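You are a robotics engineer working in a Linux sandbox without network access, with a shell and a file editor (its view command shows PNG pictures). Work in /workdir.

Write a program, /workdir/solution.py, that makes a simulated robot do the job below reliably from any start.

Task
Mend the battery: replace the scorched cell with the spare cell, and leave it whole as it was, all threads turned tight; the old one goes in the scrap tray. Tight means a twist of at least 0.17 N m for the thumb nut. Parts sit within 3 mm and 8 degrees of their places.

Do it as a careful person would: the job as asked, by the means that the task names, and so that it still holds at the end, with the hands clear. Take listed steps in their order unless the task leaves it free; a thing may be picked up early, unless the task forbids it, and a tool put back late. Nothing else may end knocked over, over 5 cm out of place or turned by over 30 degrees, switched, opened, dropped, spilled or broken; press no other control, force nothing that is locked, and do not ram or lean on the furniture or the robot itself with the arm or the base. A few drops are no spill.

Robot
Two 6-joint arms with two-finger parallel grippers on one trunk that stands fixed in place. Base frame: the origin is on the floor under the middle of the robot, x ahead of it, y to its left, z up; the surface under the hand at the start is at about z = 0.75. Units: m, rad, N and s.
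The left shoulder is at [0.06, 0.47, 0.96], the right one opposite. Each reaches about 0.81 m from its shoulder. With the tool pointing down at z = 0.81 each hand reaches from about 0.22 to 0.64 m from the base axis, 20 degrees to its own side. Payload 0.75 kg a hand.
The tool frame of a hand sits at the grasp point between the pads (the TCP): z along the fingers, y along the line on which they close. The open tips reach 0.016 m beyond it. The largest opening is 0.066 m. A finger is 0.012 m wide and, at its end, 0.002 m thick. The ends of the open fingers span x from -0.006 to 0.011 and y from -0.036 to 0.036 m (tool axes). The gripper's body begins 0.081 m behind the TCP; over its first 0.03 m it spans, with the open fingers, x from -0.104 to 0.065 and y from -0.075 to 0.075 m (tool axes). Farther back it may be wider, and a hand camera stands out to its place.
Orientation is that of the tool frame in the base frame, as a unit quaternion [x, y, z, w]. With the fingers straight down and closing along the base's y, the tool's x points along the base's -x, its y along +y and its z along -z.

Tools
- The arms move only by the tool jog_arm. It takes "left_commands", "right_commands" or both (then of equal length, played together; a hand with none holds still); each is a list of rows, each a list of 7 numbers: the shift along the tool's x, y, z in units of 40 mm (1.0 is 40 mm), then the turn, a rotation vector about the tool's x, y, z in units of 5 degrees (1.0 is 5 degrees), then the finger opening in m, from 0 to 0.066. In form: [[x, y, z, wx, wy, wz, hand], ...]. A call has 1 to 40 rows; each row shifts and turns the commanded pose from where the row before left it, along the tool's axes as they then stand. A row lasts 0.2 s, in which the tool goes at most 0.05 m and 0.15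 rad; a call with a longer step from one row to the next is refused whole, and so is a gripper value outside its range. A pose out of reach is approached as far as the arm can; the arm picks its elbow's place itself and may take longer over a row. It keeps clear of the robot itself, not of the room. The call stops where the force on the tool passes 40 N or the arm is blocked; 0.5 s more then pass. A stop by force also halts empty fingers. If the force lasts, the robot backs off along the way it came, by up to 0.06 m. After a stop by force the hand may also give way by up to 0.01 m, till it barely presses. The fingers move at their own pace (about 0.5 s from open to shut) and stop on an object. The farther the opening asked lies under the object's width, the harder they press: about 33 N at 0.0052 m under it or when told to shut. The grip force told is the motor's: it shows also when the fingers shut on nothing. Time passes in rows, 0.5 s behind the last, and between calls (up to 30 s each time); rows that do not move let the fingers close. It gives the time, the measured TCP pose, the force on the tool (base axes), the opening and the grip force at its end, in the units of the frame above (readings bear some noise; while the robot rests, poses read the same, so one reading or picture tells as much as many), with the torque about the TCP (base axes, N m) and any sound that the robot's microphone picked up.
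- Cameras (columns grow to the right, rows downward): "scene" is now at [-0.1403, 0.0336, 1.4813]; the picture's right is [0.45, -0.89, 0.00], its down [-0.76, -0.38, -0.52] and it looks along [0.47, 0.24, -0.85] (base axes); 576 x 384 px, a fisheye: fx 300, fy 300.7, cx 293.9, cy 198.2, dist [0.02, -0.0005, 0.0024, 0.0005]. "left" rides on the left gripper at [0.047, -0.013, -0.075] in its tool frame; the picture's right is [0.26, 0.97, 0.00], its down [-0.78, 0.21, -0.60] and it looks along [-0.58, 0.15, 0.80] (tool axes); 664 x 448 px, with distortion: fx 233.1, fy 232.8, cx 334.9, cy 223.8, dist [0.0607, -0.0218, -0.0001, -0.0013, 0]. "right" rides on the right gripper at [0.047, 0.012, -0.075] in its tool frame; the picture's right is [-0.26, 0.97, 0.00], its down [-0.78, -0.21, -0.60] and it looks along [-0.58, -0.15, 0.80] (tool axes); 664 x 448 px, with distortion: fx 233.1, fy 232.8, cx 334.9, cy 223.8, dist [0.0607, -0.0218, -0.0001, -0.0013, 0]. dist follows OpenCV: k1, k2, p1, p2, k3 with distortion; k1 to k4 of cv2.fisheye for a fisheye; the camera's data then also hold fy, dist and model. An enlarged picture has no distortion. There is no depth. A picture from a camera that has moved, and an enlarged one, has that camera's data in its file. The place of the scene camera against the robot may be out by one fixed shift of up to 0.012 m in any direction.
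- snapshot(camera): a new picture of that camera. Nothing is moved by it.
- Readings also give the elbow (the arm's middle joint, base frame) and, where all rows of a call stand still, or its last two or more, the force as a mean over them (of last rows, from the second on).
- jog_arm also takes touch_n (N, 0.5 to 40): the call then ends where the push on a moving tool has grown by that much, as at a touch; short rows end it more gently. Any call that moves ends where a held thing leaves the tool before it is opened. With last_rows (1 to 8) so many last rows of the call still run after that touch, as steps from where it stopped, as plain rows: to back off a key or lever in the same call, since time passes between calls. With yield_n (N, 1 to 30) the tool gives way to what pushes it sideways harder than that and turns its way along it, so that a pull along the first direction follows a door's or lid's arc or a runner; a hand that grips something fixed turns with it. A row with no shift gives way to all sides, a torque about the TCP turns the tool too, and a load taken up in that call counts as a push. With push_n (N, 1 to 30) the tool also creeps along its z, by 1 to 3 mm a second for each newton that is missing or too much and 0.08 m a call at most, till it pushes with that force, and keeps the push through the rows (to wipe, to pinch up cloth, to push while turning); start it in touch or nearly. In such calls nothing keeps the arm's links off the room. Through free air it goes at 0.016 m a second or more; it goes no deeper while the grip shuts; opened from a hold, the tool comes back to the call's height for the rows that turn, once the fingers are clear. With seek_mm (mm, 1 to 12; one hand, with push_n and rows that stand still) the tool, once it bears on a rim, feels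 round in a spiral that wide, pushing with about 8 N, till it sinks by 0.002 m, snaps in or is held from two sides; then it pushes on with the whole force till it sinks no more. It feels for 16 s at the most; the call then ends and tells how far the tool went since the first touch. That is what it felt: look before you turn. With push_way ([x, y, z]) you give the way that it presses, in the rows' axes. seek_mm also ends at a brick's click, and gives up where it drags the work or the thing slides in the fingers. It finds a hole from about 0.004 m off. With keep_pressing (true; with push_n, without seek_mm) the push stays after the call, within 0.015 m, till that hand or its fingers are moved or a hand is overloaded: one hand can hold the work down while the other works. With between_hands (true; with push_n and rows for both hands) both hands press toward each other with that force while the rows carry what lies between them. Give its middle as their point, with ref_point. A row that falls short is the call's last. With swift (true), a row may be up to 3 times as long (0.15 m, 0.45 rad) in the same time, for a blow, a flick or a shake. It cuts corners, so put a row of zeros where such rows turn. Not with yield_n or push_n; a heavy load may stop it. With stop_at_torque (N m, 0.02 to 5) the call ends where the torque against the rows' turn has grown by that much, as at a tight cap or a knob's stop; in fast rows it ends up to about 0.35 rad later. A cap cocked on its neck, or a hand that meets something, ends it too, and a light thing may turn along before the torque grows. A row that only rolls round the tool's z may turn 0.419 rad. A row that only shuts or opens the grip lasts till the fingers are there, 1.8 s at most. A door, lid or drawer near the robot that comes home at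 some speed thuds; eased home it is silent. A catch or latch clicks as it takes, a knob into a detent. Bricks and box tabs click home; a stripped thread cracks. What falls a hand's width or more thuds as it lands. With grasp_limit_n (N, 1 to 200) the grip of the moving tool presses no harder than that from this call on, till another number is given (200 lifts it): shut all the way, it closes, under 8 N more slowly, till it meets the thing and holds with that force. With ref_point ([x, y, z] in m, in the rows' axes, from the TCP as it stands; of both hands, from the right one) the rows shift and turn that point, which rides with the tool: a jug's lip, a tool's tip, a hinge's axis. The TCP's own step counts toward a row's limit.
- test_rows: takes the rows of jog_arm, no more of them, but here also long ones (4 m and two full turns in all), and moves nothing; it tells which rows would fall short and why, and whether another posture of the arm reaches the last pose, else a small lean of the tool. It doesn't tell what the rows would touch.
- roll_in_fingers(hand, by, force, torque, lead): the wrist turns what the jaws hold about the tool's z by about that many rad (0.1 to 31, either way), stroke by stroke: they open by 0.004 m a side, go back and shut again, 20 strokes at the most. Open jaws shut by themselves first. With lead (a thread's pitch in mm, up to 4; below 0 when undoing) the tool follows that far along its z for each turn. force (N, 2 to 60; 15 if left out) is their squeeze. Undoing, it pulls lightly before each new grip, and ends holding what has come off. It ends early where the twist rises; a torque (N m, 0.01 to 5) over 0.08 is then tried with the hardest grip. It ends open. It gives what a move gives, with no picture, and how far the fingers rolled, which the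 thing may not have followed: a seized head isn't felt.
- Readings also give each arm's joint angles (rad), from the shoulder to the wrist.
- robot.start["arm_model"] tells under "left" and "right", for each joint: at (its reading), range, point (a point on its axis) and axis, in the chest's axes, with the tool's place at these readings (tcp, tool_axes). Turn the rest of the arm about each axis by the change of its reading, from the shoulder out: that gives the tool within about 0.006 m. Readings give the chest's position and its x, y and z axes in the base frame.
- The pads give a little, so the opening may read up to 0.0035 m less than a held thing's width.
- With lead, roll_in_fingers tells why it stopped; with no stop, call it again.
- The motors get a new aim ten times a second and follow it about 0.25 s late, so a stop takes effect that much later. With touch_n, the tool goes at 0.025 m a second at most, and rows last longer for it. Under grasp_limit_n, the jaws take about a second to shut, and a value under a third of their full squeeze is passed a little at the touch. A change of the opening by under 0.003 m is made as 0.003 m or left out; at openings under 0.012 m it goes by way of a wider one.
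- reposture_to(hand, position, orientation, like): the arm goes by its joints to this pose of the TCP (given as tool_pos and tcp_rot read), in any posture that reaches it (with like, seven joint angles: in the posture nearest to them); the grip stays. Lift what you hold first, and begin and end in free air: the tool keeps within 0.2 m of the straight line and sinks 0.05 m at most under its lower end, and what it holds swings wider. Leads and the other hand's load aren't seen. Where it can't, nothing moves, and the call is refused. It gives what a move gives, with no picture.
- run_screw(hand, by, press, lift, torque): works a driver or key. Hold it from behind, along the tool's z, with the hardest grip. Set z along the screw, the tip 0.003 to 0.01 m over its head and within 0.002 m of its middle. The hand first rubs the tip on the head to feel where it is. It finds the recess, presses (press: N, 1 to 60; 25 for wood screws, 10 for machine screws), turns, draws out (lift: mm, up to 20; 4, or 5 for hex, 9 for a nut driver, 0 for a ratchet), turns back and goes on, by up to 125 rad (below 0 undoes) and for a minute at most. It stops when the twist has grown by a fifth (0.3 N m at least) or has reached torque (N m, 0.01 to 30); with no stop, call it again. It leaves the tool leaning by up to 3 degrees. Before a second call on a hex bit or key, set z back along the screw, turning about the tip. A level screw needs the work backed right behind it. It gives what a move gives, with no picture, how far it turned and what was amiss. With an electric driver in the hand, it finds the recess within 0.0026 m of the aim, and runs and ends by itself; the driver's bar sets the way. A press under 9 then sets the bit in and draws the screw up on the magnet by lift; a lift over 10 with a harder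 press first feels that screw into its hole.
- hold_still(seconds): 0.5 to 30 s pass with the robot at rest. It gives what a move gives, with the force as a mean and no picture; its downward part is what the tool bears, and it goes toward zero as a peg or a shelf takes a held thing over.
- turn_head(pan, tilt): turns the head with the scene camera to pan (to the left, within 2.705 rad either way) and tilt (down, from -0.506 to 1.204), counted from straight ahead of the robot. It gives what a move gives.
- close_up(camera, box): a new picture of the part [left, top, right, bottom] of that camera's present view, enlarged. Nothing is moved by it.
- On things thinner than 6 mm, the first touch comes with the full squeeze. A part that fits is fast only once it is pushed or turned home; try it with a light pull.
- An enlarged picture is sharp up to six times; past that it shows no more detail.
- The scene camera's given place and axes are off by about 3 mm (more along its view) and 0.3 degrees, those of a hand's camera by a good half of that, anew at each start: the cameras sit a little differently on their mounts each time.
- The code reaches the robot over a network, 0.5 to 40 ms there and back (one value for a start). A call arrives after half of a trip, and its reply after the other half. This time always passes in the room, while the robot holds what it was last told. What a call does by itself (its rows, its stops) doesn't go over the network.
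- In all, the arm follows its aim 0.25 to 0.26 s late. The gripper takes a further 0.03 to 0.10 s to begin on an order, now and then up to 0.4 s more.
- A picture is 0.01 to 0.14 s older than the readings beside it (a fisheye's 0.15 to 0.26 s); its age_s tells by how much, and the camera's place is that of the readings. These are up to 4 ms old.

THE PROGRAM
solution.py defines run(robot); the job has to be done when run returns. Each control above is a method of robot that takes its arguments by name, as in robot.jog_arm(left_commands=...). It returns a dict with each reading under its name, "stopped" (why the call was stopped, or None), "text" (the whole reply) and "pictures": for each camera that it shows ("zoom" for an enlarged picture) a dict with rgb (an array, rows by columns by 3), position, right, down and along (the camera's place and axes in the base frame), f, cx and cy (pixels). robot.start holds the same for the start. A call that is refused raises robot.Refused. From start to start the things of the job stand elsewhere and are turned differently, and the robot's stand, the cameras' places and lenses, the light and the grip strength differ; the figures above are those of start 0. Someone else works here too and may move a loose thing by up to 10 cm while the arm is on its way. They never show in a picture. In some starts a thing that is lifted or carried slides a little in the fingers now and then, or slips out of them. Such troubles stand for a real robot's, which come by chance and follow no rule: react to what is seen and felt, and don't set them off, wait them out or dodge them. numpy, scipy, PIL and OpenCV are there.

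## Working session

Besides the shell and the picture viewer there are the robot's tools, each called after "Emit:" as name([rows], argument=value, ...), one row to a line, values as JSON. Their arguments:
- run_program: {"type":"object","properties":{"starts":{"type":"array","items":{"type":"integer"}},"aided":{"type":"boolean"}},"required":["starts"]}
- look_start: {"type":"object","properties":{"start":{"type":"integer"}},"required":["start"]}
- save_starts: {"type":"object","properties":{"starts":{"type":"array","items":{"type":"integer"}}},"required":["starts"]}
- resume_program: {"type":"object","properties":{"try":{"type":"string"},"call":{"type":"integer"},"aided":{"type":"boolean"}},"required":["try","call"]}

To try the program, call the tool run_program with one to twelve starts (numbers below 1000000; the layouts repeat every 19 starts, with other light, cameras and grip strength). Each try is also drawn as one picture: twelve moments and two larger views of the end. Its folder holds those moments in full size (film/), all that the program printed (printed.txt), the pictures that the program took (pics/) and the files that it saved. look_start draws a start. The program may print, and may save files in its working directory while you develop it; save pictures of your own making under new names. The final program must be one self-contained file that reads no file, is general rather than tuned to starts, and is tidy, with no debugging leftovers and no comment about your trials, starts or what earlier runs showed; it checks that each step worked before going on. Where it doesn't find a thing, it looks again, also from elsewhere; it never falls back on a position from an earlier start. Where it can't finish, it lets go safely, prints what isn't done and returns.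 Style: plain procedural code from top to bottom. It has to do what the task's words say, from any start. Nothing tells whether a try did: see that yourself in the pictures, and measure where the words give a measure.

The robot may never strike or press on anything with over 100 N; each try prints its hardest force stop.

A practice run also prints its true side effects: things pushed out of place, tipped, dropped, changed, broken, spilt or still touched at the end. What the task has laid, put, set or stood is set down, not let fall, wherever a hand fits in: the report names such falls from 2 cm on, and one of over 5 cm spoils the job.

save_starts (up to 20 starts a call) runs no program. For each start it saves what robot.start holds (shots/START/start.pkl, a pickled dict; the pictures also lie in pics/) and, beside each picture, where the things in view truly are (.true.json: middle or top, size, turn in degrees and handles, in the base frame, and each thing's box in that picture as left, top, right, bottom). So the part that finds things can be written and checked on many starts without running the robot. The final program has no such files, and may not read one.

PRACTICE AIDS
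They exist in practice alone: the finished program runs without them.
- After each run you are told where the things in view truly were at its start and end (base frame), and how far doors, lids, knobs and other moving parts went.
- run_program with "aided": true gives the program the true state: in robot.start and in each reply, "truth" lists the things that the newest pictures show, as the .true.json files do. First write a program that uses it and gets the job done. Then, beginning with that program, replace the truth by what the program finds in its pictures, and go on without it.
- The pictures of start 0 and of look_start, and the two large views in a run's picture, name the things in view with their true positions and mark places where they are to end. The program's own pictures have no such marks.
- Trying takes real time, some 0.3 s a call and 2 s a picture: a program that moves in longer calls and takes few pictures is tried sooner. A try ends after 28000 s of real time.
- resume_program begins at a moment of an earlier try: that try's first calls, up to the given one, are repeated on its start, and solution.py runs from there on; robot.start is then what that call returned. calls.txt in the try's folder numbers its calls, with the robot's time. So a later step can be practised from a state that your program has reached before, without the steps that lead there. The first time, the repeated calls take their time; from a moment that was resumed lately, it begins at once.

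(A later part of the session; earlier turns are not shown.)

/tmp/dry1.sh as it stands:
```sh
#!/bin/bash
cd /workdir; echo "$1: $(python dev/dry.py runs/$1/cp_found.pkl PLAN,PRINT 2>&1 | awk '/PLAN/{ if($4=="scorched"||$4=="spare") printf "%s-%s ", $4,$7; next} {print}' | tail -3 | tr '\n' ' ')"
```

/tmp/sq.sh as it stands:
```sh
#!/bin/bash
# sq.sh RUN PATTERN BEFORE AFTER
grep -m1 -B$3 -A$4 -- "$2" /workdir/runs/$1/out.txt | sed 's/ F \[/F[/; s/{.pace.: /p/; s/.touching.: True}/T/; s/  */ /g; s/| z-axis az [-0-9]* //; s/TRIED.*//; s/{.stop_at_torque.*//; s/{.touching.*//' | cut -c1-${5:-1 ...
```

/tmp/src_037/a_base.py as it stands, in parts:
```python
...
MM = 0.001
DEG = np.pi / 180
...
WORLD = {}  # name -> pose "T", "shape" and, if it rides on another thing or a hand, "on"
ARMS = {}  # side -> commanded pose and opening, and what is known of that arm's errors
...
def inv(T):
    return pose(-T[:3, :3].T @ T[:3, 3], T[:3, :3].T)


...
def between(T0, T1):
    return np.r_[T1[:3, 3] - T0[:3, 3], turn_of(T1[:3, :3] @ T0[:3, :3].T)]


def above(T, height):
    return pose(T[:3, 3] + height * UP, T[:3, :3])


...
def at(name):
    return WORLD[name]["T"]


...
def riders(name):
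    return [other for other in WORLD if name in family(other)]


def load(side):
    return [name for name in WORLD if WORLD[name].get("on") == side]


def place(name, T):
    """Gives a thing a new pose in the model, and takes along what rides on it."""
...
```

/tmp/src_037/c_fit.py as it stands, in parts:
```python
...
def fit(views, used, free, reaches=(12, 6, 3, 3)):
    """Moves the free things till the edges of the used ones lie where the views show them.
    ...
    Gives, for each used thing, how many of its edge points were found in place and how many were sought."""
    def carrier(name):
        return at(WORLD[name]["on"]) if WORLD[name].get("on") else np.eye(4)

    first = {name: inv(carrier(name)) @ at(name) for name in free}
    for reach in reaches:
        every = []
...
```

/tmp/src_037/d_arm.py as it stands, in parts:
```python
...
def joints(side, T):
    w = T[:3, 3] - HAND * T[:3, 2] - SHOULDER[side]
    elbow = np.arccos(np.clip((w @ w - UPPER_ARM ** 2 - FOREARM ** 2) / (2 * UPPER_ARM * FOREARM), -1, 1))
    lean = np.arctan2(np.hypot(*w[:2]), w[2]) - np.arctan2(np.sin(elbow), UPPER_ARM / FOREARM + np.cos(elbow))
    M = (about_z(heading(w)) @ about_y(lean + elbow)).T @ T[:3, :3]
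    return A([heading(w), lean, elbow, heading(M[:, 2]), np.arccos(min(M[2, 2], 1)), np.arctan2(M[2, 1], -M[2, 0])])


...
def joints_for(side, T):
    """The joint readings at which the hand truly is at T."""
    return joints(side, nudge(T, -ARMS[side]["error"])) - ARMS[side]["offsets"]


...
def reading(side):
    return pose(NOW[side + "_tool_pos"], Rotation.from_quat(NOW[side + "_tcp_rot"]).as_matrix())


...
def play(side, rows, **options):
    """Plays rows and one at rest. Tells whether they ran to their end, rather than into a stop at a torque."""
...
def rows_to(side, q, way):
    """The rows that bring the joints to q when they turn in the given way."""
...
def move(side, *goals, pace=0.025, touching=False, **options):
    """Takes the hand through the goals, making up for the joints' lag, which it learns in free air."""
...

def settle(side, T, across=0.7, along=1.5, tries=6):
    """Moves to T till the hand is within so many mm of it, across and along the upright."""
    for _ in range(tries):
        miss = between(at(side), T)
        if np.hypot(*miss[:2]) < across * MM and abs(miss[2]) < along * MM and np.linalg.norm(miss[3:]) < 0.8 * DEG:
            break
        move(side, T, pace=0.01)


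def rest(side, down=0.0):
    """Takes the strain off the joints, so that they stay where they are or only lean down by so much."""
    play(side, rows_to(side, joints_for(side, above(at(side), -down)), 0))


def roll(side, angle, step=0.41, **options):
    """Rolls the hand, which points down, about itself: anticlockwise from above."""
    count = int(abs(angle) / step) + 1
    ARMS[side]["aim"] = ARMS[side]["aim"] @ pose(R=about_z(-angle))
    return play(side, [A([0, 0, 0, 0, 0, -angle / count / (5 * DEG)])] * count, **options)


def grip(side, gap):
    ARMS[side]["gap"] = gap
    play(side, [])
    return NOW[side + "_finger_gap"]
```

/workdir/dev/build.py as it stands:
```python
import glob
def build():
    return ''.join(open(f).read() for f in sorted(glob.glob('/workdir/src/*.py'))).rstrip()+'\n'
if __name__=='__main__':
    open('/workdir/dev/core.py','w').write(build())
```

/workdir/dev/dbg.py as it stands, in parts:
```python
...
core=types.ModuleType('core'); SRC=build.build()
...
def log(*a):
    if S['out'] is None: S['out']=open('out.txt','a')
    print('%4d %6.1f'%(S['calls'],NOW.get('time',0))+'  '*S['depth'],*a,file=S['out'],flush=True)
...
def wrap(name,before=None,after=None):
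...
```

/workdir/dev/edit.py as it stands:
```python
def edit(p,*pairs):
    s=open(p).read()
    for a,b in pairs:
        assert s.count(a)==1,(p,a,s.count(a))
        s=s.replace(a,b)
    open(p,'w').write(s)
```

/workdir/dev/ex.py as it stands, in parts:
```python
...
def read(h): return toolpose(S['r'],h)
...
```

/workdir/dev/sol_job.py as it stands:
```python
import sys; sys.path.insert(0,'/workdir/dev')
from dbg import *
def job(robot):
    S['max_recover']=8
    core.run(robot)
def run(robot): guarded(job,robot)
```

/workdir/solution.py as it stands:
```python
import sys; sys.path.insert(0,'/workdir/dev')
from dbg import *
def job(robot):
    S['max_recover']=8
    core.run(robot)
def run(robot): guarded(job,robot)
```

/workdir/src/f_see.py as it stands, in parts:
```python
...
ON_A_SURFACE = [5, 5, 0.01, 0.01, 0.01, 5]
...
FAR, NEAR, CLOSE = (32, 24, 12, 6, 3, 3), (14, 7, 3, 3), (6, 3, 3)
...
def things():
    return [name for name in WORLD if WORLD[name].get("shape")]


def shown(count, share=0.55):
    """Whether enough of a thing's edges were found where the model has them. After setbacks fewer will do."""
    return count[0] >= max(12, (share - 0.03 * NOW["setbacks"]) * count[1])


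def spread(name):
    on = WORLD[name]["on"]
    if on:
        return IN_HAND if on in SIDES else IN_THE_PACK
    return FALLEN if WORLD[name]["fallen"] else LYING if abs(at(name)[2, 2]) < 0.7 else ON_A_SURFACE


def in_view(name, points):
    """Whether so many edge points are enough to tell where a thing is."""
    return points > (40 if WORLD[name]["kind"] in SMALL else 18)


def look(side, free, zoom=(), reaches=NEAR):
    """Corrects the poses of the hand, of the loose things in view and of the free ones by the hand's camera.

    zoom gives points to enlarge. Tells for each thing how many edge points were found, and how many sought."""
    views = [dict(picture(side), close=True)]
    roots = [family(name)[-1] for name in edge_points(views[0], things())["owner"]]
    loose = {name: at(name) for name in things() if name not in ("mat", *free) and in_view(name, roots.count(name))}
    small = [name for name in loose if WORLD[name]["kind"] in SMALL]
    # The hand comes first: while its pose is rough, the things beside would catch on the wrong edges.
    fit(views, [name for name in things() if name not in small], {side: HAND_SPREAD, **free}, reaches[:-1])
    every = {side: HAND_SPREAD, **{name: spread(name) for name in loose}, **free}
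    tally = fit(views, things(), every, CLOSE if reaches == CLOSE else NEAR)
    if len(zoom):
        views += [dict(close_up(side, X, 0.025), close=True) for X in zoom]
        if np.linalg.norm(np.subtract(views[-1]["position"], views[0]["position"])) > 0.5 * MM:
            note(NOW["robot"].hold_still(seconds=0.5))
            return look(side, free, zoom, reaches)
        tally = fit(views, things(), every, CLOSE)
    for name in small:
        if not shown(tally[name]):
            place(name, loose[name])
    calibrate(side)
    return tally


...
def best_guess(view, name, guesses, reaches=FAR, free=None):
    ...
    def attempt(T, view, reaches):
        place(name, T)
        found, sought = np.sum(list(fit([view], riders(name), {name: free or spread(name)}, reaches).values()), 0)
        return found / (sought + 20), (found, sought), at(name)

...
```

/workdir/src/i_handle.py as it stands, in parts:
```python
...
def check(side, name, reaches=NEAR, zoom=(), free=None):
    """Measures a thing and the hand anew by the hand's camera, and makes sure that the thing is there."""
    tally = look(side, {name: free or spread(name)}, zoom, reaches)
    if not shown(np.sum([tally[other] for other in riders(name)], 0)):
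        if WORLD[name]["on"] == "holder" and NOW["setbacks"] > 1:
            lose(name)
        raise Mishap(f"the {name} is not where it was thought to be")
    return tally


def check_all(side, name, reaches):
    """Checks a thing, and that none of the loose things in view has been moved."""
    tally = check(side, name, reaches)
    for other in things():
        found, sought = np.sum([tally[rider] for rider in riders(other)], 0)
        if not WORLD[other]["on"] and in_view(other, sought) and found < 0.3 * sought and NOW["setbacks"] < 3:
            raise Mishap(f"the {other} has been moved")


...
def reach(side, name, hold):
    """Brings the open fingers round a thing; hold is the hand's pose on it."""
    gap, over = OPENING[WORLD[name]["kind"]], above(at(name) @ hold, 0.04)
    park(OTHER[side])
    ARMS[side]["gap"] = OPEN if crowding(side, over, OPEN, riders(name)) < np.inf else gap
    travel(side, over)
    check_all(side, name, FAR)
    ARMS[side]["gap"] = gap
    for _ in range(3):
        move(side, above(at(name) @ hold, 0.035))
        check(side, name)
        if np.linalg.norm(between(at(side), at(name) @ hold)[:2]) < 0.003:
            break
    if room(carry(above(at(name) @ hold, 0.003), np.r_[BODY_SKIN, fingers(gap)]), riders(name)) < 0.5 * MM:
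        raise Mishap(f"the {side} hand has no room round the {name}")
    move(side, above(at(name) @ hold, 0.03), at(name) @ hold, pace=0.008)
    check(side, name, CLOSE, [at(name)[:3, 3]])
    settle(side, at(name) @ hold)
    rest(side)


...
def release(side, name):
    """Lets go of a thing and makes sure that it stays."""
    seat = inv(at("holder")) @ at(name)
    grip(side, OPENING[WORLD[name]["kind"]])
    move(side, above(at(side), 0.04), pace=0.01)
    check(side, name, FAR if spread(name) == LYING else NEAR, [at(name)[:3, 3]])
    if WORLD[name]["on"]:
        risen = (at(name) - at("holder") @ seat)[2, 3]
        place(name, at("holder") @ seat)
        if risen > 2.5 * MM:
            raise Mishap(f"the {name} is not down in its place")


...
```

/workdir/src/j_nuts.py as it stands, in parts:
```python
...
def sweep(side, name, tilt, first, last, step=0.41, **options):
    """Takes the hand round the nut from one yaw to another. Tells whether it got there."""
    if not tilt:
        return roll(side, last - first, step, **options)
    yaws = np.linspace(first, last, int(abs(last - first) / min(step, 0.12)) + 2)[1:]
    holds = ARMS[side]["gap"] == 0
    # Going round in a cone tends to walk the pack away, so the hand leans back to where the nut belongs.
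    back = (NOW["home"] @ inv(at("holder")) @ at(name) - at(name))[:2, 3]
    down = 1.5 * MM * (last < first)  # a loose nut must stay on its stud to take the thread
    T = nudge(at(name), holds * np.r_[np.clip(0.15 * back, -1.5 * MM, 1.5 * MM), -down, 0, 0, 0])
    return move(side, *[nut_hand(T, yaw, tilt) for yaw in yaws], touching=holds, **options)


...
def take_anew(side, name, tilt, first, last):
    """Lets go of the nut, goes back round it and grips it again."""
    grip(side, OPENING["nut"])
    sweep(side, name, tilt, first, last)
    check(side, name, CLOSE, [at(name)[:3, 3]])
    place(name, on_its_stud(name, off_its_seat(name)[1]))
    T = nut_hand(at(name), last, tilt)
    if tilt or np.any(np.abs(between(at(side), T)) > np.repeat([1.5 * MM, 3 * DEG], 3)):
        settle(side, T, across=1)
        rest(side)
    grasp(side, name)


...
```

```bash
cd /workdir && export OMP_NUM_THREADS=1 && cat > /tmp/e40.py <<'EOF'
exec(open('dev/edit.py').read())
edit('src/a_base.py',
('''def load(side):''','''def carrier(name):
    return at(WORLD[name]["on"]) if WORLD[name].get("on") else np.eye(4)


def load(side):'''))
edit('src/c_fit.py',
('''    def carrier(name):
        return at(WORLD[name]["on"]) if WORLD[name].get("on") else np.eye(4)

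    first =''','''    first ='''))
edit('src/d_arm.py',
('''def settle(side, T, across=0.7, along=1.5, tries=6):
    """Moves to T till the hand is within so many mm of it, across and along the upright."""
    for _ in range(tries):
        miss = between(at(side), T)
        if np.hypot(*miss[:2]) < across * MM and abs(miss[2]) < along * MM and np.linalg.norm(miss[3:]) < 0.8 * DEG:
            break
        move(side, T, pace=0.01)


def rest(side, down=0.0):
    """Takes the strain off the joints, so that they stay where they are or only lean down by so much."""
    play(side, rows_to(side, joints_for(side, above(at(side), -down)), 0))
''','''def rest(side, down=0.0):
    """Takes the strain off the joints, so that they stay where they are or only lean down by so much."""
    play(side, rows_to(side, joints_for(side, above(at(side), -down)), 0))


def settle(side, T, across=0.7 * MM):
    """Moves to T till the hand is that near to it, and leaves the joints at rest there."""
    for _ in range(4):
        for _ in range(6):
            miss = between(at(side), T)
            if np.hypot(*miss[:2]) < across and abs(miss[2]) < 1.5 * MM and np.linalg.norm(miss[3:]) < 0.8 * DEG:
                break
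            move(side, T, pace=0.01)
        before = reading(side)
        rest(side)
        if np.linalg.norm(between(before, reading(side))[:3]) < 2 * MM:
            return
        ARMS[side]["bias"] += joints(side, reading(side)) - joints(side, before)
'''))
edit('src/f_see.py',
('''def spread(name):''','''def total(tally, name):
    return np.sum([tally[rider] for rider in riders(name)], 0)


def spread(name):'''),
('''    loose = {name: at(name) for name in things() if name not in ("mat", *free) and in_view(name, roots.count(name))}
    small = [name for name in loose if WORLD[name]["kind"] in SMALL]
''','''    loose = [name for name in things() if name not in ("mat", *free) and in_view(name, roots.count(name))]
    small = [name for name in loose if WORLD[name]["kind"] in SMALL]
    before = {name: inv(carrier(name)) @ at(name) for name in (*small, *free)}
'''),
('''    for name in small:
        if not shown(tally[name]):
            place(name, loose[name])
''','''    for name, T in before.items():
        if not shown(total(tally, name)):
            place(name, carrier(name) @ T)
'''),
('''        found, sought = np.sum(list(fit([view], riders(name), {name: free or spread(name)}, reaches).values()), 0)
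''','''        found, sought = total(fit([view], riders(name), {name: free or spread(name)}, reaches), name)
'''))
edit('src/i_handle.py',
('''    if not shown(np.sum([tally[other] for other in riders(name)], 0)):''','''    if not shown(total(tally, name)):'''),
('''        found, sought = np.sum([tally[rider] for rider in riders(other)], 0)''','''        found, sought = total(tally, other)'''),
('''    settle(side, at(name) @ hold)
    rest(side)
''','''    settle(side, at(name) @ hold)
'''),
('''    move(side, above(at(side), 0.04), pace=0.01)
    check(side, name, FAR''','''    move(side, above(at(side), 0.04), pace=0.01)
    if WORLD[name]["on"]:
        look(side, {"holder": ON_A_SURFACE}, reaches=FAR)
    check(side, name, FAR'''))
edit('src/j_nuts.py',
('''int(abs(last - first) / min(step, 0.12)) + 2)''','''int(abs(last - first) / (0.3 * step)) + 2)'''),
('''        settle(side, T, across=1)
        rest(side)
''','''        settle(side, T, 1 * MM)
'''))
EOF
python /tmp/e40.py && grep -n "settle\|rest(" src/*.py dev/dry.py dev/sol_*.py | head -30; /tmp/sq.sh 037_start238 "did not get hold" 22 2 200
```

```text
src/d_arm.py:133:def rest(side, down=0.0):
src/d_arm.py:138:def settle(side, T, across=0.7 * MM):
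src/d_arm.py:147:        rest(side)
src/h_plan.py:66:    """Free places for a thing that rests as rest(point) says: the roomiest in each 3 cm square, and their costs."""
src/h_plan.py:68:    R = rest(np.zeros(3))[:3, :3]
src/h_plan.py:79:                T = rest(p)
src/i_handle.py:53:    settle(side, at(name) @ hold)
src/i_handle.py:111:        rest(side, 0.002)
src/j_nuts.py:41:        settle(side, T, 1 * MM)
dev/sol_nut.py:46:        t['lean']=rng.choice([0,2.0]); c.rest(side,t['lean']*MM); t['rested']=rel(side,name)
 687 887.4 sweep -20 -22 -> 122 miss [-3. 0.8 0.1 0.2 -0.2 0.1]F[-12.7 -11.7 -0.2] Tz -0.00 gap 40.5 h 5.1 pack (440.6 -107.4 756.0 pol 0.0, x az 4.6) 
 689 887.4 look#165 right d [-1.5 2.4 -0.9 0.3 0.4 -0. ] holder[0.2 0.8 0. 0. 0. 0.2] tray[ 0. 1.6 0. 0. 0. -0.1] | mat 156/162 holder 14/14 cover 52/52 Nred 179/188 tray 27/27
 690 888.7 move right 1 miss [-1.6 -0.6 -0.2 0.3 0.4 0.1]F[-12.3 -11.6 -0.7] Tz -0.00 gap 40.5 p0.01}
 691 889.6 move right 1 miss [-0. -1.1 -0.6 0.1 -0. 0.2]F[-11.6 -11.4 0.5] Tz -0.02 gap 40.5 p0.01}
 692 890.5 move right 1 miss [ 0.2 -0.3 -0.8 -0. 0.1 0.1]F[-11.6 -12.7 -0.4] Tz -0.00 gap 40.5 p0.01}
 694 892.4 grip right 0F[7.4 7.2 1.4] Tz -0.01 gap 23.5
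 695 903.5 move right 21 miss [-2.1 1.7 0.4 0. 0. 0.5]F[-10.3 -15.4 1.1] Tz -0.14 gap 23.5 
 695 903.5 sweep -20 122 -> -22 miss [-0.6 2. -1.1 0. 0. 0.5]F[-10.3 -15.4 1.1] Tz -0.14 gap 23.5 h 5.0 pack (440.8 -106.6 756.0 pol 0.0, x az 4.8) 
 697 903.5 look#166 right d [ 0.7 -2.7 1. -0.3 -0.6 0.1] holder[ 0.1 -0.7 0. -0. 0. -0.4] Nred[-0.2 0.1 0.5 0.3 0.3 0. ] | mat 115/117 holder 400/537 cover 22/27 Nred 130/135
 698 905.1 grip right 0.04F[-1.2 -1.1 2.2] Tz 0.00 gap 40.5
 699 913.0 move right 21 miss [-0.8 0.7 0.3 -0.1 -0.2 -0.3]F[-12.6 -12. -0.9] Tz -0.01 gap 40.5 
 699 913.0 sweep -20 -22 -> 122 miss [-0.8 0.7 0.3 -0.1 -0.2 -0.3]F[-12.6 -12. -0.9] Tz -0.01 gap 40.5 h 5.1 pack (440.9 -107.2 756.0 pol 0.0, x az 4.5) 
 701 913.0 look#167 right d [-1.1 2. -1. 0.4 0.6 -0.2] Nred[-0.1 0.1 -0.6 -0. -0.1 0. ] tray[-0.3 1. 0. 0. 0. 0.1] | mat 161/167 holder 15/16 cover 69/70 Nred 174/182 tray 29/29
 702 914.4 move right 1 miss [ 0.1 -0.3 -0.1 -0.2 0. 0.1]F[-0.7 -0.7 -3. ] Tz 0.02 gap 40.5 p0.01}
 704 916.3 grip right 0F[-4.7 -2.9 -0.3] Tz 0.01 gap 23.8
 705 927.4 move right 21 miss [-3.3 2.3 -0.8 0.1 0.3 0.8]F[-10.7 -14.2 0.5] Tz -0.13 gap 23.8 
 705 927.4 sweep -20 122 -> -22 miss [-1.8 2.7 -2.3 0.1 0.3 0.8]F[-10.7 -14.2 0.5] Tz -0.13 gap 23.8 h 4.5 pack (441.0 -106.9 756.0 pol 0.0, x az 4.6) 
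 706 928.4 grip right 0.04F[ -9. -14.8 -1. ] Tz 0.03 gap 39.8
 707 936.3 move right 21 miss [ 0.8 1. 0.6 0.1 -0. 0. ]F[-13.7 -12.2 -1. ] Tz 0.04 gap 39.8 
 707 936.3 sweep -20 -22 -> 122 miss [ 0.8 1. 0.6 0.1 -0. 0. ]F[-13.7 -12.2 -1. ] Tz 0.04 gap 39.8 h 4.1 pack (441.0 -106.9 756.0 pol 0.0, x az 4.6) 
 709 936.3 look#168 right d [-0.4 0.1 -0.2 -0.1 -0. 0.1] holder[ 0.1 1.1 0. 0. 0. -0.1] tray[-0.5 -1.7 -0. -0. -0. 0.2] | mat 144/158 holder 16/16 cover 61/62 Nred 168/175 tray 28/28
 711 938.7 grip right 0F[3. 2.2 1.3] Tz -0.02 gap 0.0
 711 938.7 PRINT Trouble: the right hand did not get hold of the nut on the red post.
 711 938.7 RECOVER
 712 939.6 grip right 0.015F[-4.3 -2.9 0.6] Tz 0.08 gap 15.0
```

```bash
cd /workdir && export OMP_NUM_THREADS=1 && cat >> dev/dbg.py <<'EOF'
def _rest_after(r,c,side,down=0.0):
    d=between(c[0],reading(side))[:3]/MM
    log('rest',side,down,'moved',d,'BIG' if np.linalg.norm(d)>2 and not down else '','dq',(core.joints(side,reading(side))-core.joints(side,c[0]))/DEG,'cmd',between(c[1],ARMS[side]['aim'])[:3]/MM,'bias',ARMS[side]['bias']/DEG)
wrap('rest',lambda side,*a:(reading(side),ARMS[side]['aim']),_rest_after)
EOF
/tmp/dry1.sh 028_start74; cp dev/sol_job.py solution.py; rm -rf /tmp/src_040; cp -r src /tmp/src_040; python -c "
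for l in (2,5,10,17,18,7,9,12,15): print(l,[n for n in range(110,200) if n%19==l])"; ls runs | sed 's/.*start//; s/_.*//' | sort -n | uniq | tr '\n' ' '
```

```text
028_start74: scorched-right scorched-left spare-right time 903.4000000000555 calls 384 cpu 16.81910944 
2 [116, 135, 154, 173, 192]
5 [119, 138, 157, 176, 195]
10 [124, 143, 162, 181]
17 [112, 131, 150, 169, 188]
18 [113, 132, 151, 170, 189]
7 [121, 140, 159, 178, 197]
9 [123, 142, 161, 180, 199]
12 [126, 145, 164, 183]
15 [110, 129, 148, 167, 186]
0 1 2 3 4 5 6 7 8 9 10 12 13 14 17 19 21 22 24 25 26 27 28 29 31 32 34 36 37 38 39 40 41 42 43 44 45 46 47 48 49 50 53 55 56 59 62 64 65 70 71 73 74 75 76 77 79 80 87 90 95 96 98 103 106 109 200 201 202 203 204 205 206 207 208 209 210 211 212 213 214 215 216 217 218 219 220 221 222 223 224 225 226 227 228 229 230 231 232 233 234 235 236 237 238 245 246 264 
```

Emit:
run_program(starts=[116,135,119,138,124,143,112,131,113,132,121,123])

```text
start 116: the program ran to its end; ended at 1191 s after 811 calls; force stops 0; side effects: none; picture: runs/040_start116/film.png
truly, at the start (base frame, m): lithium cell middle [0.45, -0.003, 0.798], turned -90.0 degrees; lithium cell middle [0.45, -0.041, 0.798], turned -90.0 degrees; spare cell middle [0.452, 0.113, 0.788], turned 120.0 degrees; lithium cell middle [0.45, -0.117, 0.798], turned -90.0 degrees; contact board middle [0.45, -0.06, 0.842], turned -90.0 degrees; pack cover middle [0.45, -0.06, 0.837], turned -90.0 degrees; thumb nut middle [0.45, 0.028, 0.848], turned -90.0 degrees; thumb nut middle [0.45, -0.148, 0.848], turned -90.0 degrees; scorched cell middle [0.45, -0.079, 0.798], turned -90.0 degrees; scrap top [0.375, 0.27, 0.754], turned -96.0 degrees; battery pack holder middle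 [0.45, -0.06, 0.801], turned -90.0 degrees; repair board middle [0.43, -0.03, 0.76], turned -90.0 degrees; scrap tray middle [0.375, 0.27, 0.764], turned -96.0 degrees
truly, at the end (base frame, m): lithium cell middle [0.458, -0.117, 0.798], turned -88.0 degrees; contact board middle [0.455, -0.061, 0.842], turned -87.0 degrees; pack cover middle [0.455, -0.061, 0.837], turned -87.0 degrees; thumb nut middle [0.45, 0.027, 0.848], turned 17.0 degrees; thumb nut middle [0.459, -0.148, 0.848], turned -119.0 degrees; scorched cell middle [0.38, 0.269, 0.763], turned 175.0 degrees; scrap top [0.375, 0.27, 0.754], turned -95.0 degrees; battery pack leaflet middle [0.429, -0.467, 0.883], turned -96.0 degrees; scrap tray middle [0.375, 0.27, 0.764], turned -95.0 degrees

start 135: the program ran to its end; ended at 1220 s after 848 calls; force stops 0; side effects: none; picture: runs/040_start135/film.png
truly, at the start (base frame, m): lithium cell middle [0.45, -0.003, 0.798], turned -90.0 degrees; lithium cell middle [0.45, -0.041, 0.798], turned -90.0 degrees; spare cell middle [0.452, 0.113, 0.788], turned 120.0 degrees; lithium cell middle [0.45, -0.117, 0.798], turned -90.0 degrees; contact board middle [0.45, -0.06, 0.842], turned -90.0 degrees; pack cover middle [0.45, -0.06, 0.837], turned -90.0 degrees; thumb nut middle [0.45, 0.028, 0.848], turned -90.0 degrees; thumb nut middle [0.45, -0.148, 0.848], turned -90.0 degrees; scorched cell middle [0.45, -0.079, 0.798], turned -90.0 degrees; scrap top [0.375, 0.27, 0.754], turned -96.0 degrees; battery pack holder middle [0.45, -0.06, 0.801], turned -90.0 degrees; repair board middle [0.43, -0.03, 0.76], turned -90.0 degrees; scrap tray middle [0.375, 0.27, 0.764], turned -96.0 degrees
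truly, at the end (base frame, m): lithium cell middle [0.457, -0.115, 0.798], turned -89.0 degrees; contact board middle [0.457, -0.058, 0.842], turned -90.0 degrees; pack cover middle [0.457, -0.058, 0.837], turned -90.0 degrees; thumb nut middle [0.456, 0.03, 0.848], turned -18.0 degrees; thumb nut middle [0.457, -0.146, 0.848], turned -131.0 degrees; scorched cell middle [0.368, 0.269, 0.763], turned 175.0 degrees; scrap top [0.375, 0.27, 0.754], turned -96.0 degrees; battery pack leaflet middle [0.429, -0.467, 0.883], turned -96.0 degrees; scrap tray middle [0.375, 0.27, 0.764], turned -96.0 degrees
Trouble: the nut on the red post is not where it was thought to be.

start 119: the program ran to its end; ended at 522 s after 357 calls; force stops 0; side effects: bp contacts is still touched; bp lid is still touched; picture: runs/040_start119/film.png
truly, at the start (base frame, m): lithium cell middle [0.45, -0.041, 0.798], turned -90.0 degrees; spare cell middle [0.462, 0.115, 0.788], turned -81.0 degrees; lithium cell middle [0.45, -0.117, 0.798], turned -90.0 degrees; contact board middle [0.45, -0.06, 0.842], turned -90.0 degrees; pack cover middle [0.45, -0.06, 0.837], turned -90.0 degrees; thumb nut middle [0.45, 0.028, 0.848], turned -90.0 degrees; thumb nut middle [0.45, -0.148, 0.848], turned -90.0 degrees; scorched cell middle [0.45, -0.079, 0.798], turned -90.0 degrees; scrap top [0.397, 0.284, 0.754], turned -99.0 degrees; battery pack holder middle [0.45, -0.06, 0.801], turned -90.0 degrees; repair board middle [0.43, -0.03, 0.76], turned -90.0 degrees; scrap tray middle [0.397, 0.284, 0.764], turned -99.0 degrees; table tennis ball middle [0.687, -0.13, 0.816], turned -90.0 degrees; small plastic cup middle [0.687, -0.13, 0.774], turned -90.0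 degrees; taped wire joint middle [0.641, 0.046, 0.755], turned -104.0 degrees; barrel power plug middle [0.62, 0.097, 0.761], turned -124.0 degrees
truly, at the end (base frame, m): lithium cell middle [0.462, 0.014, 0.798], turned -88.0 degrees; lithium cell middle [0.463, -0.023, 0.798], turned -88.0 degrees; spare cell middle [0.463, 0.116, 0.788], turned -80.0 degrees; lithium cell middle [0.466, -0.099, 0.798], turned -88.0 degrees; contact board middle [0.25, -0.343, 1.058], turned -55.0 degrees; pack cover middle [0.249, -0.342, 1.052], turned -56.0 degrees; thumb nut middle [0.398, 0.087, 0.762], turned -58.0 degrees; thumb nut middle [0.399, -0.164, 0.762], turned 1.0 degrees; scorched cell middle [0.464, -0.061, 0.798], turned -88.0 degrees; scrap top [0.397, 0.284, 0.754], turned -99.0 degrees; battery pack leaflet middle [0.435, -0.468, 0.883], turned -87.0 degrees; scrap tray middle [0.397, 0.284, 0.764], turned -99.0 degrees
Trouble: the nut on the black post is not where it was thought to be.
Trouble: the board is not where it was thought to be.
Trouble: no hand has a way to move the board.
Trouble: no hand has a way to move the board.
Trouble: no hand has a way to move the board.
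Trouble: no hand has a way to move the board.
Trouble: no hand has a way to move the board.
Gave up, as it went wrong too often. Not done: take off the lid; find the scorched cell; lay the scorched cell in the tray; put in the spare cell; put the lid on; put on and tighten the nut on the black post; put on and tighten the nut on the red post.
Trouble: no hand has a way to move the board.
Trouble: no hand has a way to move the board.
Trouble: no hand has a way to move the board.
EXC SystemExit('too many recoveries')

start 138: the program ran to its end; ended at 1157 s after 751 calls; force stops 0; side effects: none; picture: runs/040_start138/film.png
truly, at the start (base frame, m): lithium cell middle [0.45, -0.041, 0.798], turned -90.0 degrees; spare cell middle [0.462, 0.115, 0.788], turned -81.0 degrees; lithium cell middle [0.45, -0.117, 0.798], turned -90.0 degrees; contact board middle [0.45, -0.06, 0.842], turned -90.0 degrees; pack cover middle [0.45, -0.06, 0.837], turned -90.0 degrees; thumb nut middle [0.45, 0.028, 0.848], turned -90.0 degrees; thumb nut middle [0.45, -0.148, 0.848], turned -90.0 degrees; scorched cell middle [0.45, -0.079, 0.798], turned -90.0 degrees; scrap top [0.397, 0.284, 0.754], turned -99.0 degrees; battery pack holder middle [0.45, -0.06, 0.801], turned -90.0 degrees; repair board middle [0.43, -0.03, 0.76], turned -90.0 degrees; scrap tray middle [0.397, 0.284, 0.764], turned -99.0 degrees; motor power cord middle [0.613, 0.292, 0.758]; barrel power plug middle [0.62, 0.097, 0.761], turned -124.0 degrees; table tennis ball middle [0.687, -0.13, 0.816], turned -90.0 degrees; small plastic cup middle [0.687, -0.13, 0.774], turned -90.0 degrees
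truly, at the end (base frame, m): contact board middle [0.456, -0.058, 0.842], turned -86.0 degrees; pack cover middle [0.456, -0.059, 0.837], turned -86.0 degrees; thumb nut middle [0.45, 0.03, 0.848], turned 12.0 degrees; thumb nut middle [0.462, -0.146, 0.848], turned 0.0 degrees; scorched cell middle [0.4, 0.28, 0.763], turned 172.0 degrees; scrap top [0.398, 0.284, 0.754], turned -98.0 degrees; battery pack leaflet middle [0.435, -0.468, 0.883], turned -87.0 degrees; scrap tray middle [0.398, 0.284, 0.764], turned -98.0 degrees

start 124: the program ran to its end; ended at 1170 s after 784 calls; force stops 0; side effects: none; picture: runs/040_start124/film.png
truly, at the start (base frame, m): lithium cell middle [0.45, -0.053, 0.798], turned -90.0 degrees; lithium cell middle [0.45, -0.091, 0.798], turned -90.0 degrees; spare cell middle [0.464, 0.154, 0.759], turned 180.0 degrees; lithium cell middle [0.45, -0.167, 0.798], turned -90.0 degrees; contact board middle [0.45, -0.11, 0.842], turned -90.0 degrees; pack cover middle [0.45, -0.11, 0.837], turned -90.0 degrees; thumb nut middle [0.45, -0.022, 0.848], turned -90.0 degrees; thumb nut middle [0.45, -0.198, 0.848], turned -90.0 degrees; scorched cell middle [0.45, -0.129, 0.798], turned -90.0 degrees; scrap top [0.403, 0.262, 0.754], turned -96.0 degrees; scrap tray middle [0.403, 0.262, 0.764], turned -96.0 degrees; motor power cord middle [0.613, 0.242, 0.758]; repair board middle [0.43, -0.08, 0.76], turned -90.0 degrees; battery pack holder middle [0.45, -0.11, 0.801], turned -90.0 degrees; barrel power plug middle [0.62, 0.047, 0.761], turned -124.0 degrees; barrel power jack middle [0.646, 0.029, 0.76], turned -124.0 degrees
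truly, at the end (base frame, m): spare cell middle [0.447, -0.125, 0.798], turned 99.0 degrees; lithium cell middle [0.449, -0.163, 0.798], turned -88.0 degrees; contact board middle [0.446, -0.107, 0.842], turned -87.0 degrees; pack cover middle [0.445, -0.106, 0.837], turned -87.0 degrees; thumb nut middle [0.44, -0.019, 0.848], turned 18.0 degrees; thumb nut middle [0.451, -0.194, 0.848], turned -121.0 degrees; scorched cell middle [0.401, 0.26, 0.763], turned 174.0 degrees; scrap top [0.403, 0.262, 0.754], turned -96.0 degrees; battery pack leaflet middle [0.442, -0.525, 0.883], turned -92.0 degrees; scrap tray middle [0.403, 0.262, 0.764], turned -96.0 degrees; battery pack holder middle [0.445, -0.107, 0.801], turned -87.0 degrees
truly, parts that move: motor shaft turns from 0 (shut) to 360 (open) degrees: 0 at the start, 0 to 0 on the way, 0 at the end

start 143: the program ran to its end; ended at 1146 s after 776 calls; force stops 0; side effects: none; picture: runs/040_start143/film.png
truly, at the start (base frame, m): lithium cell middle [0.45, -0.053, 0.798], turned -90.0 degrees; lithium cell middle [0.45, -0.091, 0.798], turned -90.0 degrees; spare cell middle [0.464, 0.154, 0.759], turned 180.0 degrees; lithium cell middle [0.45, -0.167, 0.798], turned -90.0 degrees; contact board middle [0.45, -0.11, 0.842], turned -90.0 degrees; pack cover middle [0.45, -0.11, 0.837], turned -90.0 degrees; thumb nut middle [0.45, -0.022, 0.848], turned -90.0 degrees; thumb nut middle [0.45, -0.198, 0.848], turned -90.0 degrees; scorched cell middle [0.45, -0.129, 0.798], turned -90.0 degrees; scrap top [0.403, 0.262, 0.754], turned -96.0 degrees; scrap tray middle [0.403, 0.262, 0.764], turned -96.0 degrees; battery pack holder middle [0.45, -0.11, 0.801], turned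 -90.0 degrees; repair board middle [0.43, -0.08, 0.76], turned -90.0 degrees; motor power cord middle [0.613, 0.242, 0.758]; barrel power plug middle [0.62, 0.047, 0.761], turned -124.0 degrees; barrel power jack middle [0.646, 0.029, 0.76], turned -124.0 degrees
truly, at the end (base frame, m): lithium cell middle [0.449, -0.047, 0.798], turned -87.0 degrees; lithium cell middle [0.451, -0.084, 0.798], turned -87.0 degrees; spare cell middle [0.453, -0.122, 0.798], turned 105.0 degrees; lithium cell middle [0.455, -0.16, 0.798], turned -88.0 degrees; contact board middle [0.453, -0.103, 0.842], turned -88.0 degrees; pack cover middle [0.452, -0.103, 0.837], turned -88.0 degrees; thumb nut middle [0.448, -0.015, 0.848], turned -82.0 degrees; thumb nut middle [0.456, -0.191, 0.848], turned -67.0 degrees; scorched cell middle [0.403, 0.262, 0.763], turned 174.0 degrees; scrap top [0.403, 0.262, 0.754], turned -96.0 degrees; battery pack leaflet middle [0.442, -0.525, 0.883], turned -92.0 degrees; scrap tray middle [0.403, 0.262, 0.764], turned -96.0 degrees; battery pack holder middle [0.452, -0.103, 0.801], turned -88.0 degrees
truly, parts that move: motor shaft turns from 0 (shut) to 360 (open) degrees: 0 at the start, 0 to 0 on the way, 0 at the end

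start 112: the program ran to its end; ended at 1234 s after 862 calls; force stops 0; side effects: none; picture: runs/040_start112/film.png
truly, at the start (base frame, m): lithium cell middle [0.5, -0.053, 0.798], turned -90.0 degrees; lithium cell middle [0.5, -0.091, 0.798], turned -90.0 degrees; spare cell middle [0.39, 0.052, 0.782], turned -13.0 degrees; lithium cell middle [0.5, -0.167, 0.798], turned -90.0 degrees; contact board middle [0.5, -0.11, 0.842], turned -90.0 degrees; pack cover middle [0.5, -0.11, 0.837], turned -90.0 degrees; thumb nut middle [0.5, -0.022, 0.848], turned -90.0 degrees; thumb nut middle [0.5, -0.198, 0.848], turned -90.0 degrees; scorched cell middle [0.5, -0.129, 0.798], turned -90.0 degrees; scrap top [0.476, 0.214, 0.754], turned -79.0 degrees; scrap tray middle [0.476, 0.214, 0.764], turned -79.0 degrees; battery pack holder middle [0.5, -0.11, 0.801], turned -90.0 degrees; repair board middle [0.48, -0.08, 0.76], turned -90.0 degrees; motor power cord middle [0.663, 0.242, 0.758]; barrel power plug middle [0.67, 0.047, 0.761], turned -124.0 degrees; barrel power jack middle [0.696, 0.029, 0.76], turned -124.0 degrees
truly, at the end (base frame, m): lithium cell middle [0.501, -0.081, 0.798], turned -88.0 degrees; spare cell middle [0.502, -0.119, 0.798], turned 2.0 degrees; lithium cell middle [0.504, -0.157, 0.798], turned -87.0 degrees; contact board middle [0.502, -0.1, 0.842], turned -88.0 degrees; pack cover middle [0.502, -0.1, 0.837], turned -88.0 degrees; thumb nut middle [0.498, -0.012, 0.848], turned -98.0 degrees; thumb nut middle [0.505, -0.188, 0.848], turned -177.0 degrees; scorched cell middle [0.47, 0.227, 0.763], turned -168.0 degrees; scrap top [0.476, 0.214, 0.754], turned -79.0 degrees; battery pack leaflet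 middle [0.484, -0.579, 0.883], turned -91.0 degrees; scrap tray middle [0.476, 0.214, 0.764], turned -79.0 degrees; battery pack holder middle [0.502, -0.1, 0.801], turned -88.0 degrees
truly, parts that move: motor shaft turns from 0 (shut) to 360 (open) degrees: 0 at the start, 0 to 0 on the way, 0 at the end

start 131: the program ran to its end; ended at 1358 s after 1004 calls; force stops 0; side effects: none; picture: runs/040_start131/film.png
truly, at the start (base frame, m): lithium cell middle [0.5, -0.091, 0.798], turned -90.0 degrees; spare cell middle [0.39, 0.052, 0.782], turned -13.0 degrees; lithium cell middle [0.5, -0.167, 0.798], turned -90.0 degrees; contact board middle [0.5, -0.11, 0.842], turned -90.0 degrees; pack cover middle [0.5, -0.11, 0.837], turned -90.0 degrees; thumb nut middle [0.5, -0.022, 0.848], turned -90.0 degrees; thumb nut middle [0.5, -0.198, 0.848], turned -90.0 degrees; scorched cell middle [0.5, -0.129, 0.798], turned -90.0 degrees; scrap top [0.476, 0.214, 0.754], turned -79.0 degrees; scrap tray middle [0.476, 0.214, 0.764], turned -79.0 degrees; battery pack holder middle [0.5, -0.11, 0.801], turned -90.0 degrees; repair board middle [0.48, -0.08, 0.76], turned -90.0 degrees; barrel power plug middle [0.67, 0.047, 0.761], turned -124.0 degrees
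truly, at the end (base frame, m): spare cell middle [0.505, -0.117, 0.798], turned 10.0 degrees; lithium cell middle [0.505, -0.154, 0.798], turned -91.0 degrees; contact board middle [0.506, -0.098, 0.842], turned -90.0 degrees; pack cover middle [0.506, -0.098, 0.837], turned -90.0 degrees; thumb nut middle [0.505, -0.01, 0.848], turned -93.0 degrees; thumb nut middle [0.505, -0.186, 0.848], turned 139.0 degrees; scorched cell middle [0.482, 0.213, 0.763], turned 11.0 degrees; scrap top [0.476, 0.214, 0.754], turned -79.0 degrees; battery pack leaflet middle [0.484, -0.579, 0.883], turned -91.0 degrees; scrap tray middle [0.476, 0.214, 0.764], turned -79.0 degrees
truly, parts that move: motor shaft turns from 0 (shut) to 360 (open) degrees: 0 at the start, 0 to 0 on the way, 0 at the end
Trouble: the nut on the black post has been moved.
Trouble: the nut on the red post has swung in the fingers.

start 113: the program ran to its end; ended at 10 s after 8 calls; force stops 0; side effects: none; picture: runs/040_start113/film.png
truly, at the start (base frame, m): lithium cell middle [0.45, -0.053, 0.798], turned -90.0 degrees; lithium cell middle [0.45, -0.091, 0.798], turned -90.0 degrees; spare cell middle [0.389, 0.035, 0.788], turned 174.0 degrees; lithium cell middle [0.45, -0.167, 0.798], turned -90.0 degrees; contact board middle [0.45, -0.11, 0.842], turned -90.0 degrees; pack cover middle [0.45, -0.11, 0.837], turned -90.0 degrees; thumb nut middle [0.45, -0.022, 0.848], turned -90.0 degrees; thumb nut middle [0.45, -0.198, 0.848], turned -90.0 degrees; scorched cell middle [0.45, -0.129, 0.798], turned -90.0 degrees; scrap top [0.453, 0.252, 0.754], turned -86.0 degrees; scrap tray middle [0.453, 0.252, 0.764], turned -86.0 degrees; repair board middle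 [0.43, -0.08, 0.76], turned -90.0 degrees; battery pack holder middle [0.45, -0.11, 0.801], turned -90.0 degrees; barrel power plug middle [0.62, 0.047, 0.761], turned -124.0 degrees; motor power cord middle [0.613, 0.242, 0.758]; barrel power jack middle [0.646, 0.029, 0.76], turned -124.0 degrees
truly, at the end (base frame, m): lithium cell middle [0.45, -0.053, 0.798], turned -90.0 degrees; lithium cell middle [0.45, -0.091, 0.798], turned -90.0 degrees; spare cell middle [0.389, 0.035, 0.788], turned 174.0 degrees; lithium cell middle [0.45, -0.167, 0.798], turned -90.0 degrees; contact board middle [0.45, -0.11, 0.842], turned -90.0 degrees; pack cover middle [0.45, -0.11, 0.837], turned -90.0 degrees; thumb nut middle [0.45, -0.022, 0.848], turned -90.0 degrees; thumb nut middle [0.45, -0.198, 0.848], turned -90.0 degrees; scorched cell middle [0.45, -0.129, 0.798], turned -90.0 degrees; scrap top [0.453, 0.252, 0.754], turned -86.0 degrees; battery pack leaflet middle [0.436, -0.552, 0.883], turned -84.0 degrees; scrap tray middle [0.453, 0.252, 0.764], turned -86.0 degrees; battery pack holder middle [0.45, -0.11, 0.801], turned -90.0 degrees
Gave up, as the mat was not found. Not done: find a place for the lid; take off the nut on the red post; take off the nut on the black post; take off the lid; find the scorched cell; lay the scorched cell in the tray; put in the spare cell; put the lid on; put on and tighten the nut on the black post; put on and tighten the nut on the red post.

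start 132: the program ran to its end; ended at 1187 s after 809 calls; force stops 0; side effects: none; picture: runs/040_start132/film.png
truly, at the start (base frame, m): lithium cell middle [0.45, -0.053, 0.798], turned -90.0 degrees; lithium cell middle [0.45, -0.091, 0.798], turned -90.0 degrees; spare cell middle [0.389, 0.035, 0.788], turned 174.0 degrees; lithium cell middle [0.45, -0.167, 0.798], turned -90.0 degrees; contact board middle [0.45, -0.11, 0.842], turned -90.0 degrees; pack cover middle [0.45, -0.11, 0.837], turned -90.0 degrees; thumb nut middle [0.45, -0.022, 0.848], turned -90.0 degrees; thumb nut middle [0.45, -0.198, 0.848], turned -90.0 degrees; scorched cell middle [0.45, -0.129, 0.798], turned -90.0 degrees; scrap top [0.453, 0.251, 0.754], turned -86.0 degrees; scrap tray middle [0.453, 0.251, 0.764], turned -86.0 degrees; battery pack holder middle [0.45, -0.11, 0.801], turned -90.0 degrees; repair board middle [0.43, -0.08, 0.76], turned -90.0 degrees; motor power cord middle [0.613, 0.242, 0.758]; barrel power plug middle [0.62, 0.047, 0.761], turned -124.0 degrees; barrel power jack middle [0.646, 0.029, 0.76], turned -124.0 degrees
truly, at the end (base frame, m): lithium cell middle [0.449, -0.045, 0.798], turned -89.0 degrees; spare cell middle [0.451, -0.121, 0.798], turned -149.0 degrees; lithium cell middle [0.451, -0.158, 0.798], turned -89.0 degrees; contact board middle [0.451, -0.101, 0.842], turned -89.0 degrees; pack cover middle [0.451, -0.101, 0.837], turned -89.0 degrees; thumb nut middle [0.448, -0.014, 0.848], turned -106.0 degrees; thumb nut middle [0.452, -0.19, 0.848], turned -62.0 degrees; scorched cell middle [0.452, 0.251, 0.763], turned -176.0 degrees; scrap top [0.453, 0.251, 0.754], turned -86.0 degrees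; battery pack leaflet middle [0.436, -0.552, 0.883], turned -84.0 degrees; scrap tray middle [0.453, 0.251, 0.764], turned -86.0 degrees; battery pack holder middle [0.45, -0.102, 0.801], turned -89.0 degrees

start 121: the program ran to its end; ended at 792 s after 662 calls; force stops 0; side effects: none; picture: runs/040_start121/film.png
truly, at the start (base frame, m): lithium cell middle [0.45, 0.009, 0.798], turned -90.0 degrees; spare cell middle [0.549, 0.19, 0.761], turned -93.0 degrees; lithium cell middle [0.45, -0.067, 0.798], turned -90.0 degrees; contact board middle [0.45, -0.01, 0.842], turned -90.0 degrees; pack cover middle [0.45, -0.01, 0.837], turned -90.0 degrees; thumb nut middle [0.45, 0.078, 0.848], turned -90.0 degrees; thumb nut middle [0.45, -0.098, 0.848], turned -90.0 degrees; scorched cell middle [0.45, -0.029, 0.798], turned -90.0 degrees; scrap top [0.391, 0.352, 0.754], turned -121.0 degrees; battery pack holder middle [0.45, -0.01, 0.801], turned -90.0 degrees; repair board middle [0.43, 0.02, 0.76], turned -90.0 degrees; scrap tray middle [0.391, 0.352, 0.764], turned -121.0 degrees
truly, at the end (base frame, m): contact board middle [0.451, -0.008, 0.842], turned -86.0 degrees; pack cover middle [0.451, -0.008, 0.837], turned -86.0 degrees; thumb nut middle [0.445, 0.079, 0.848], turned 4.0 degrees; thumb nut middle [0.457, -0.097, 0.848], turned 67.0 degrees; scorched cell middle [0.388, 0.352, 0.763], turned -31.0 degrees; scrap top [0.392, 0.352, 0.754], turned -121.0 degrees; battery pack leaflet middle [0.409, -0.465, 0.883], turned -86.0 degrees; scrap tray middle [0.392, 0.352, 0.764], turned -121.0 degrees
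truly, parts that move: bench power switch turns from -10 (shut) to 10 (open) degrees: 10 at the start, 10 to 10 on the way, 10 at the end

start 123: the program ran to its end; ended at 794 s after 612 calls; force stops 0; side effects: none; picture: runs/040_start123/film.png
truly, at the start (base frame, m): lithium cell middle [0.4, -0.003, 0.798], turned -90.0 degrees; lithium cell middle [0.4, -0.041, 0.798], turned -90.0 degrees; spare cell middle [0.265, 0.065, 0.759], turned 91.0 degrees; lithium cell middle [0.4, -0.117, 0.798], turned -90.0 degrees; contact board middle [0.4, -0.06, 0.842], turned -90.0 degrees; pack cover middle [0.4, -0.06, 0.837], turned -90.0 degrees; thumb nut middle [0.4, 0.028, 0.848], turned -90.0 degrees; thumb nut middle [0.4, -0.148, 0.848], turned -90.0 degrees; scorched cell middle [0.4, -0.079, 0.798], turned -90.0 degrees; scrap top [0.366, 0.267, 0.754], turned -91.0 degrees; battery pack holder middle [0.4, -0.06, 0.801], turned -90.0 degrees; repair board middle [0.38, -0.03, 0.76], turned -90.0 degrees; scrap tray middle [0.366, 0.267, 0.764], turned -91.0 degrees; table tennis ball middle [0.637, -0.13, 0.816], turned -90.0 degrees; small plastic cup middle [0.637, -0.13, 0.774], turned -90.0 degrees; taped wire joint middle [0.591, 0.046, 0.755], turned -104.0 degrees
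truly, at the end (base frame, m): contact board middle [0.4, -0.057, 0.842], turned -89.0 degrees; pack cover middle [0.4, -0.057, 0.837], turned -89.0 degrees; thumb nut middle [0.398, 0.03, 0.848], turned 19.0 degrees; thumb nut middle [0.402, -0.146, 0.848], turned -114.0 degrees; scorched cell middle [0.365, 0.267, 0.763], turned 178.0 degrees; scrap top [0.367, 0.267, 0.754], turned -91.0 degrees; battery pack leaflet middle [0.376, -0.496, 0.883], turned -94.0 degrees; scrap tray middle [0.367, 0.267, 0.764], turned -91.0 degrees; battery pack holder middle [0.4, -0.058, 0.801], turned -89.0 degrees; motor power cord middle [0.563, 0.292, 0.758]
Trouble: the spare cell is not where it was thought to be.
```

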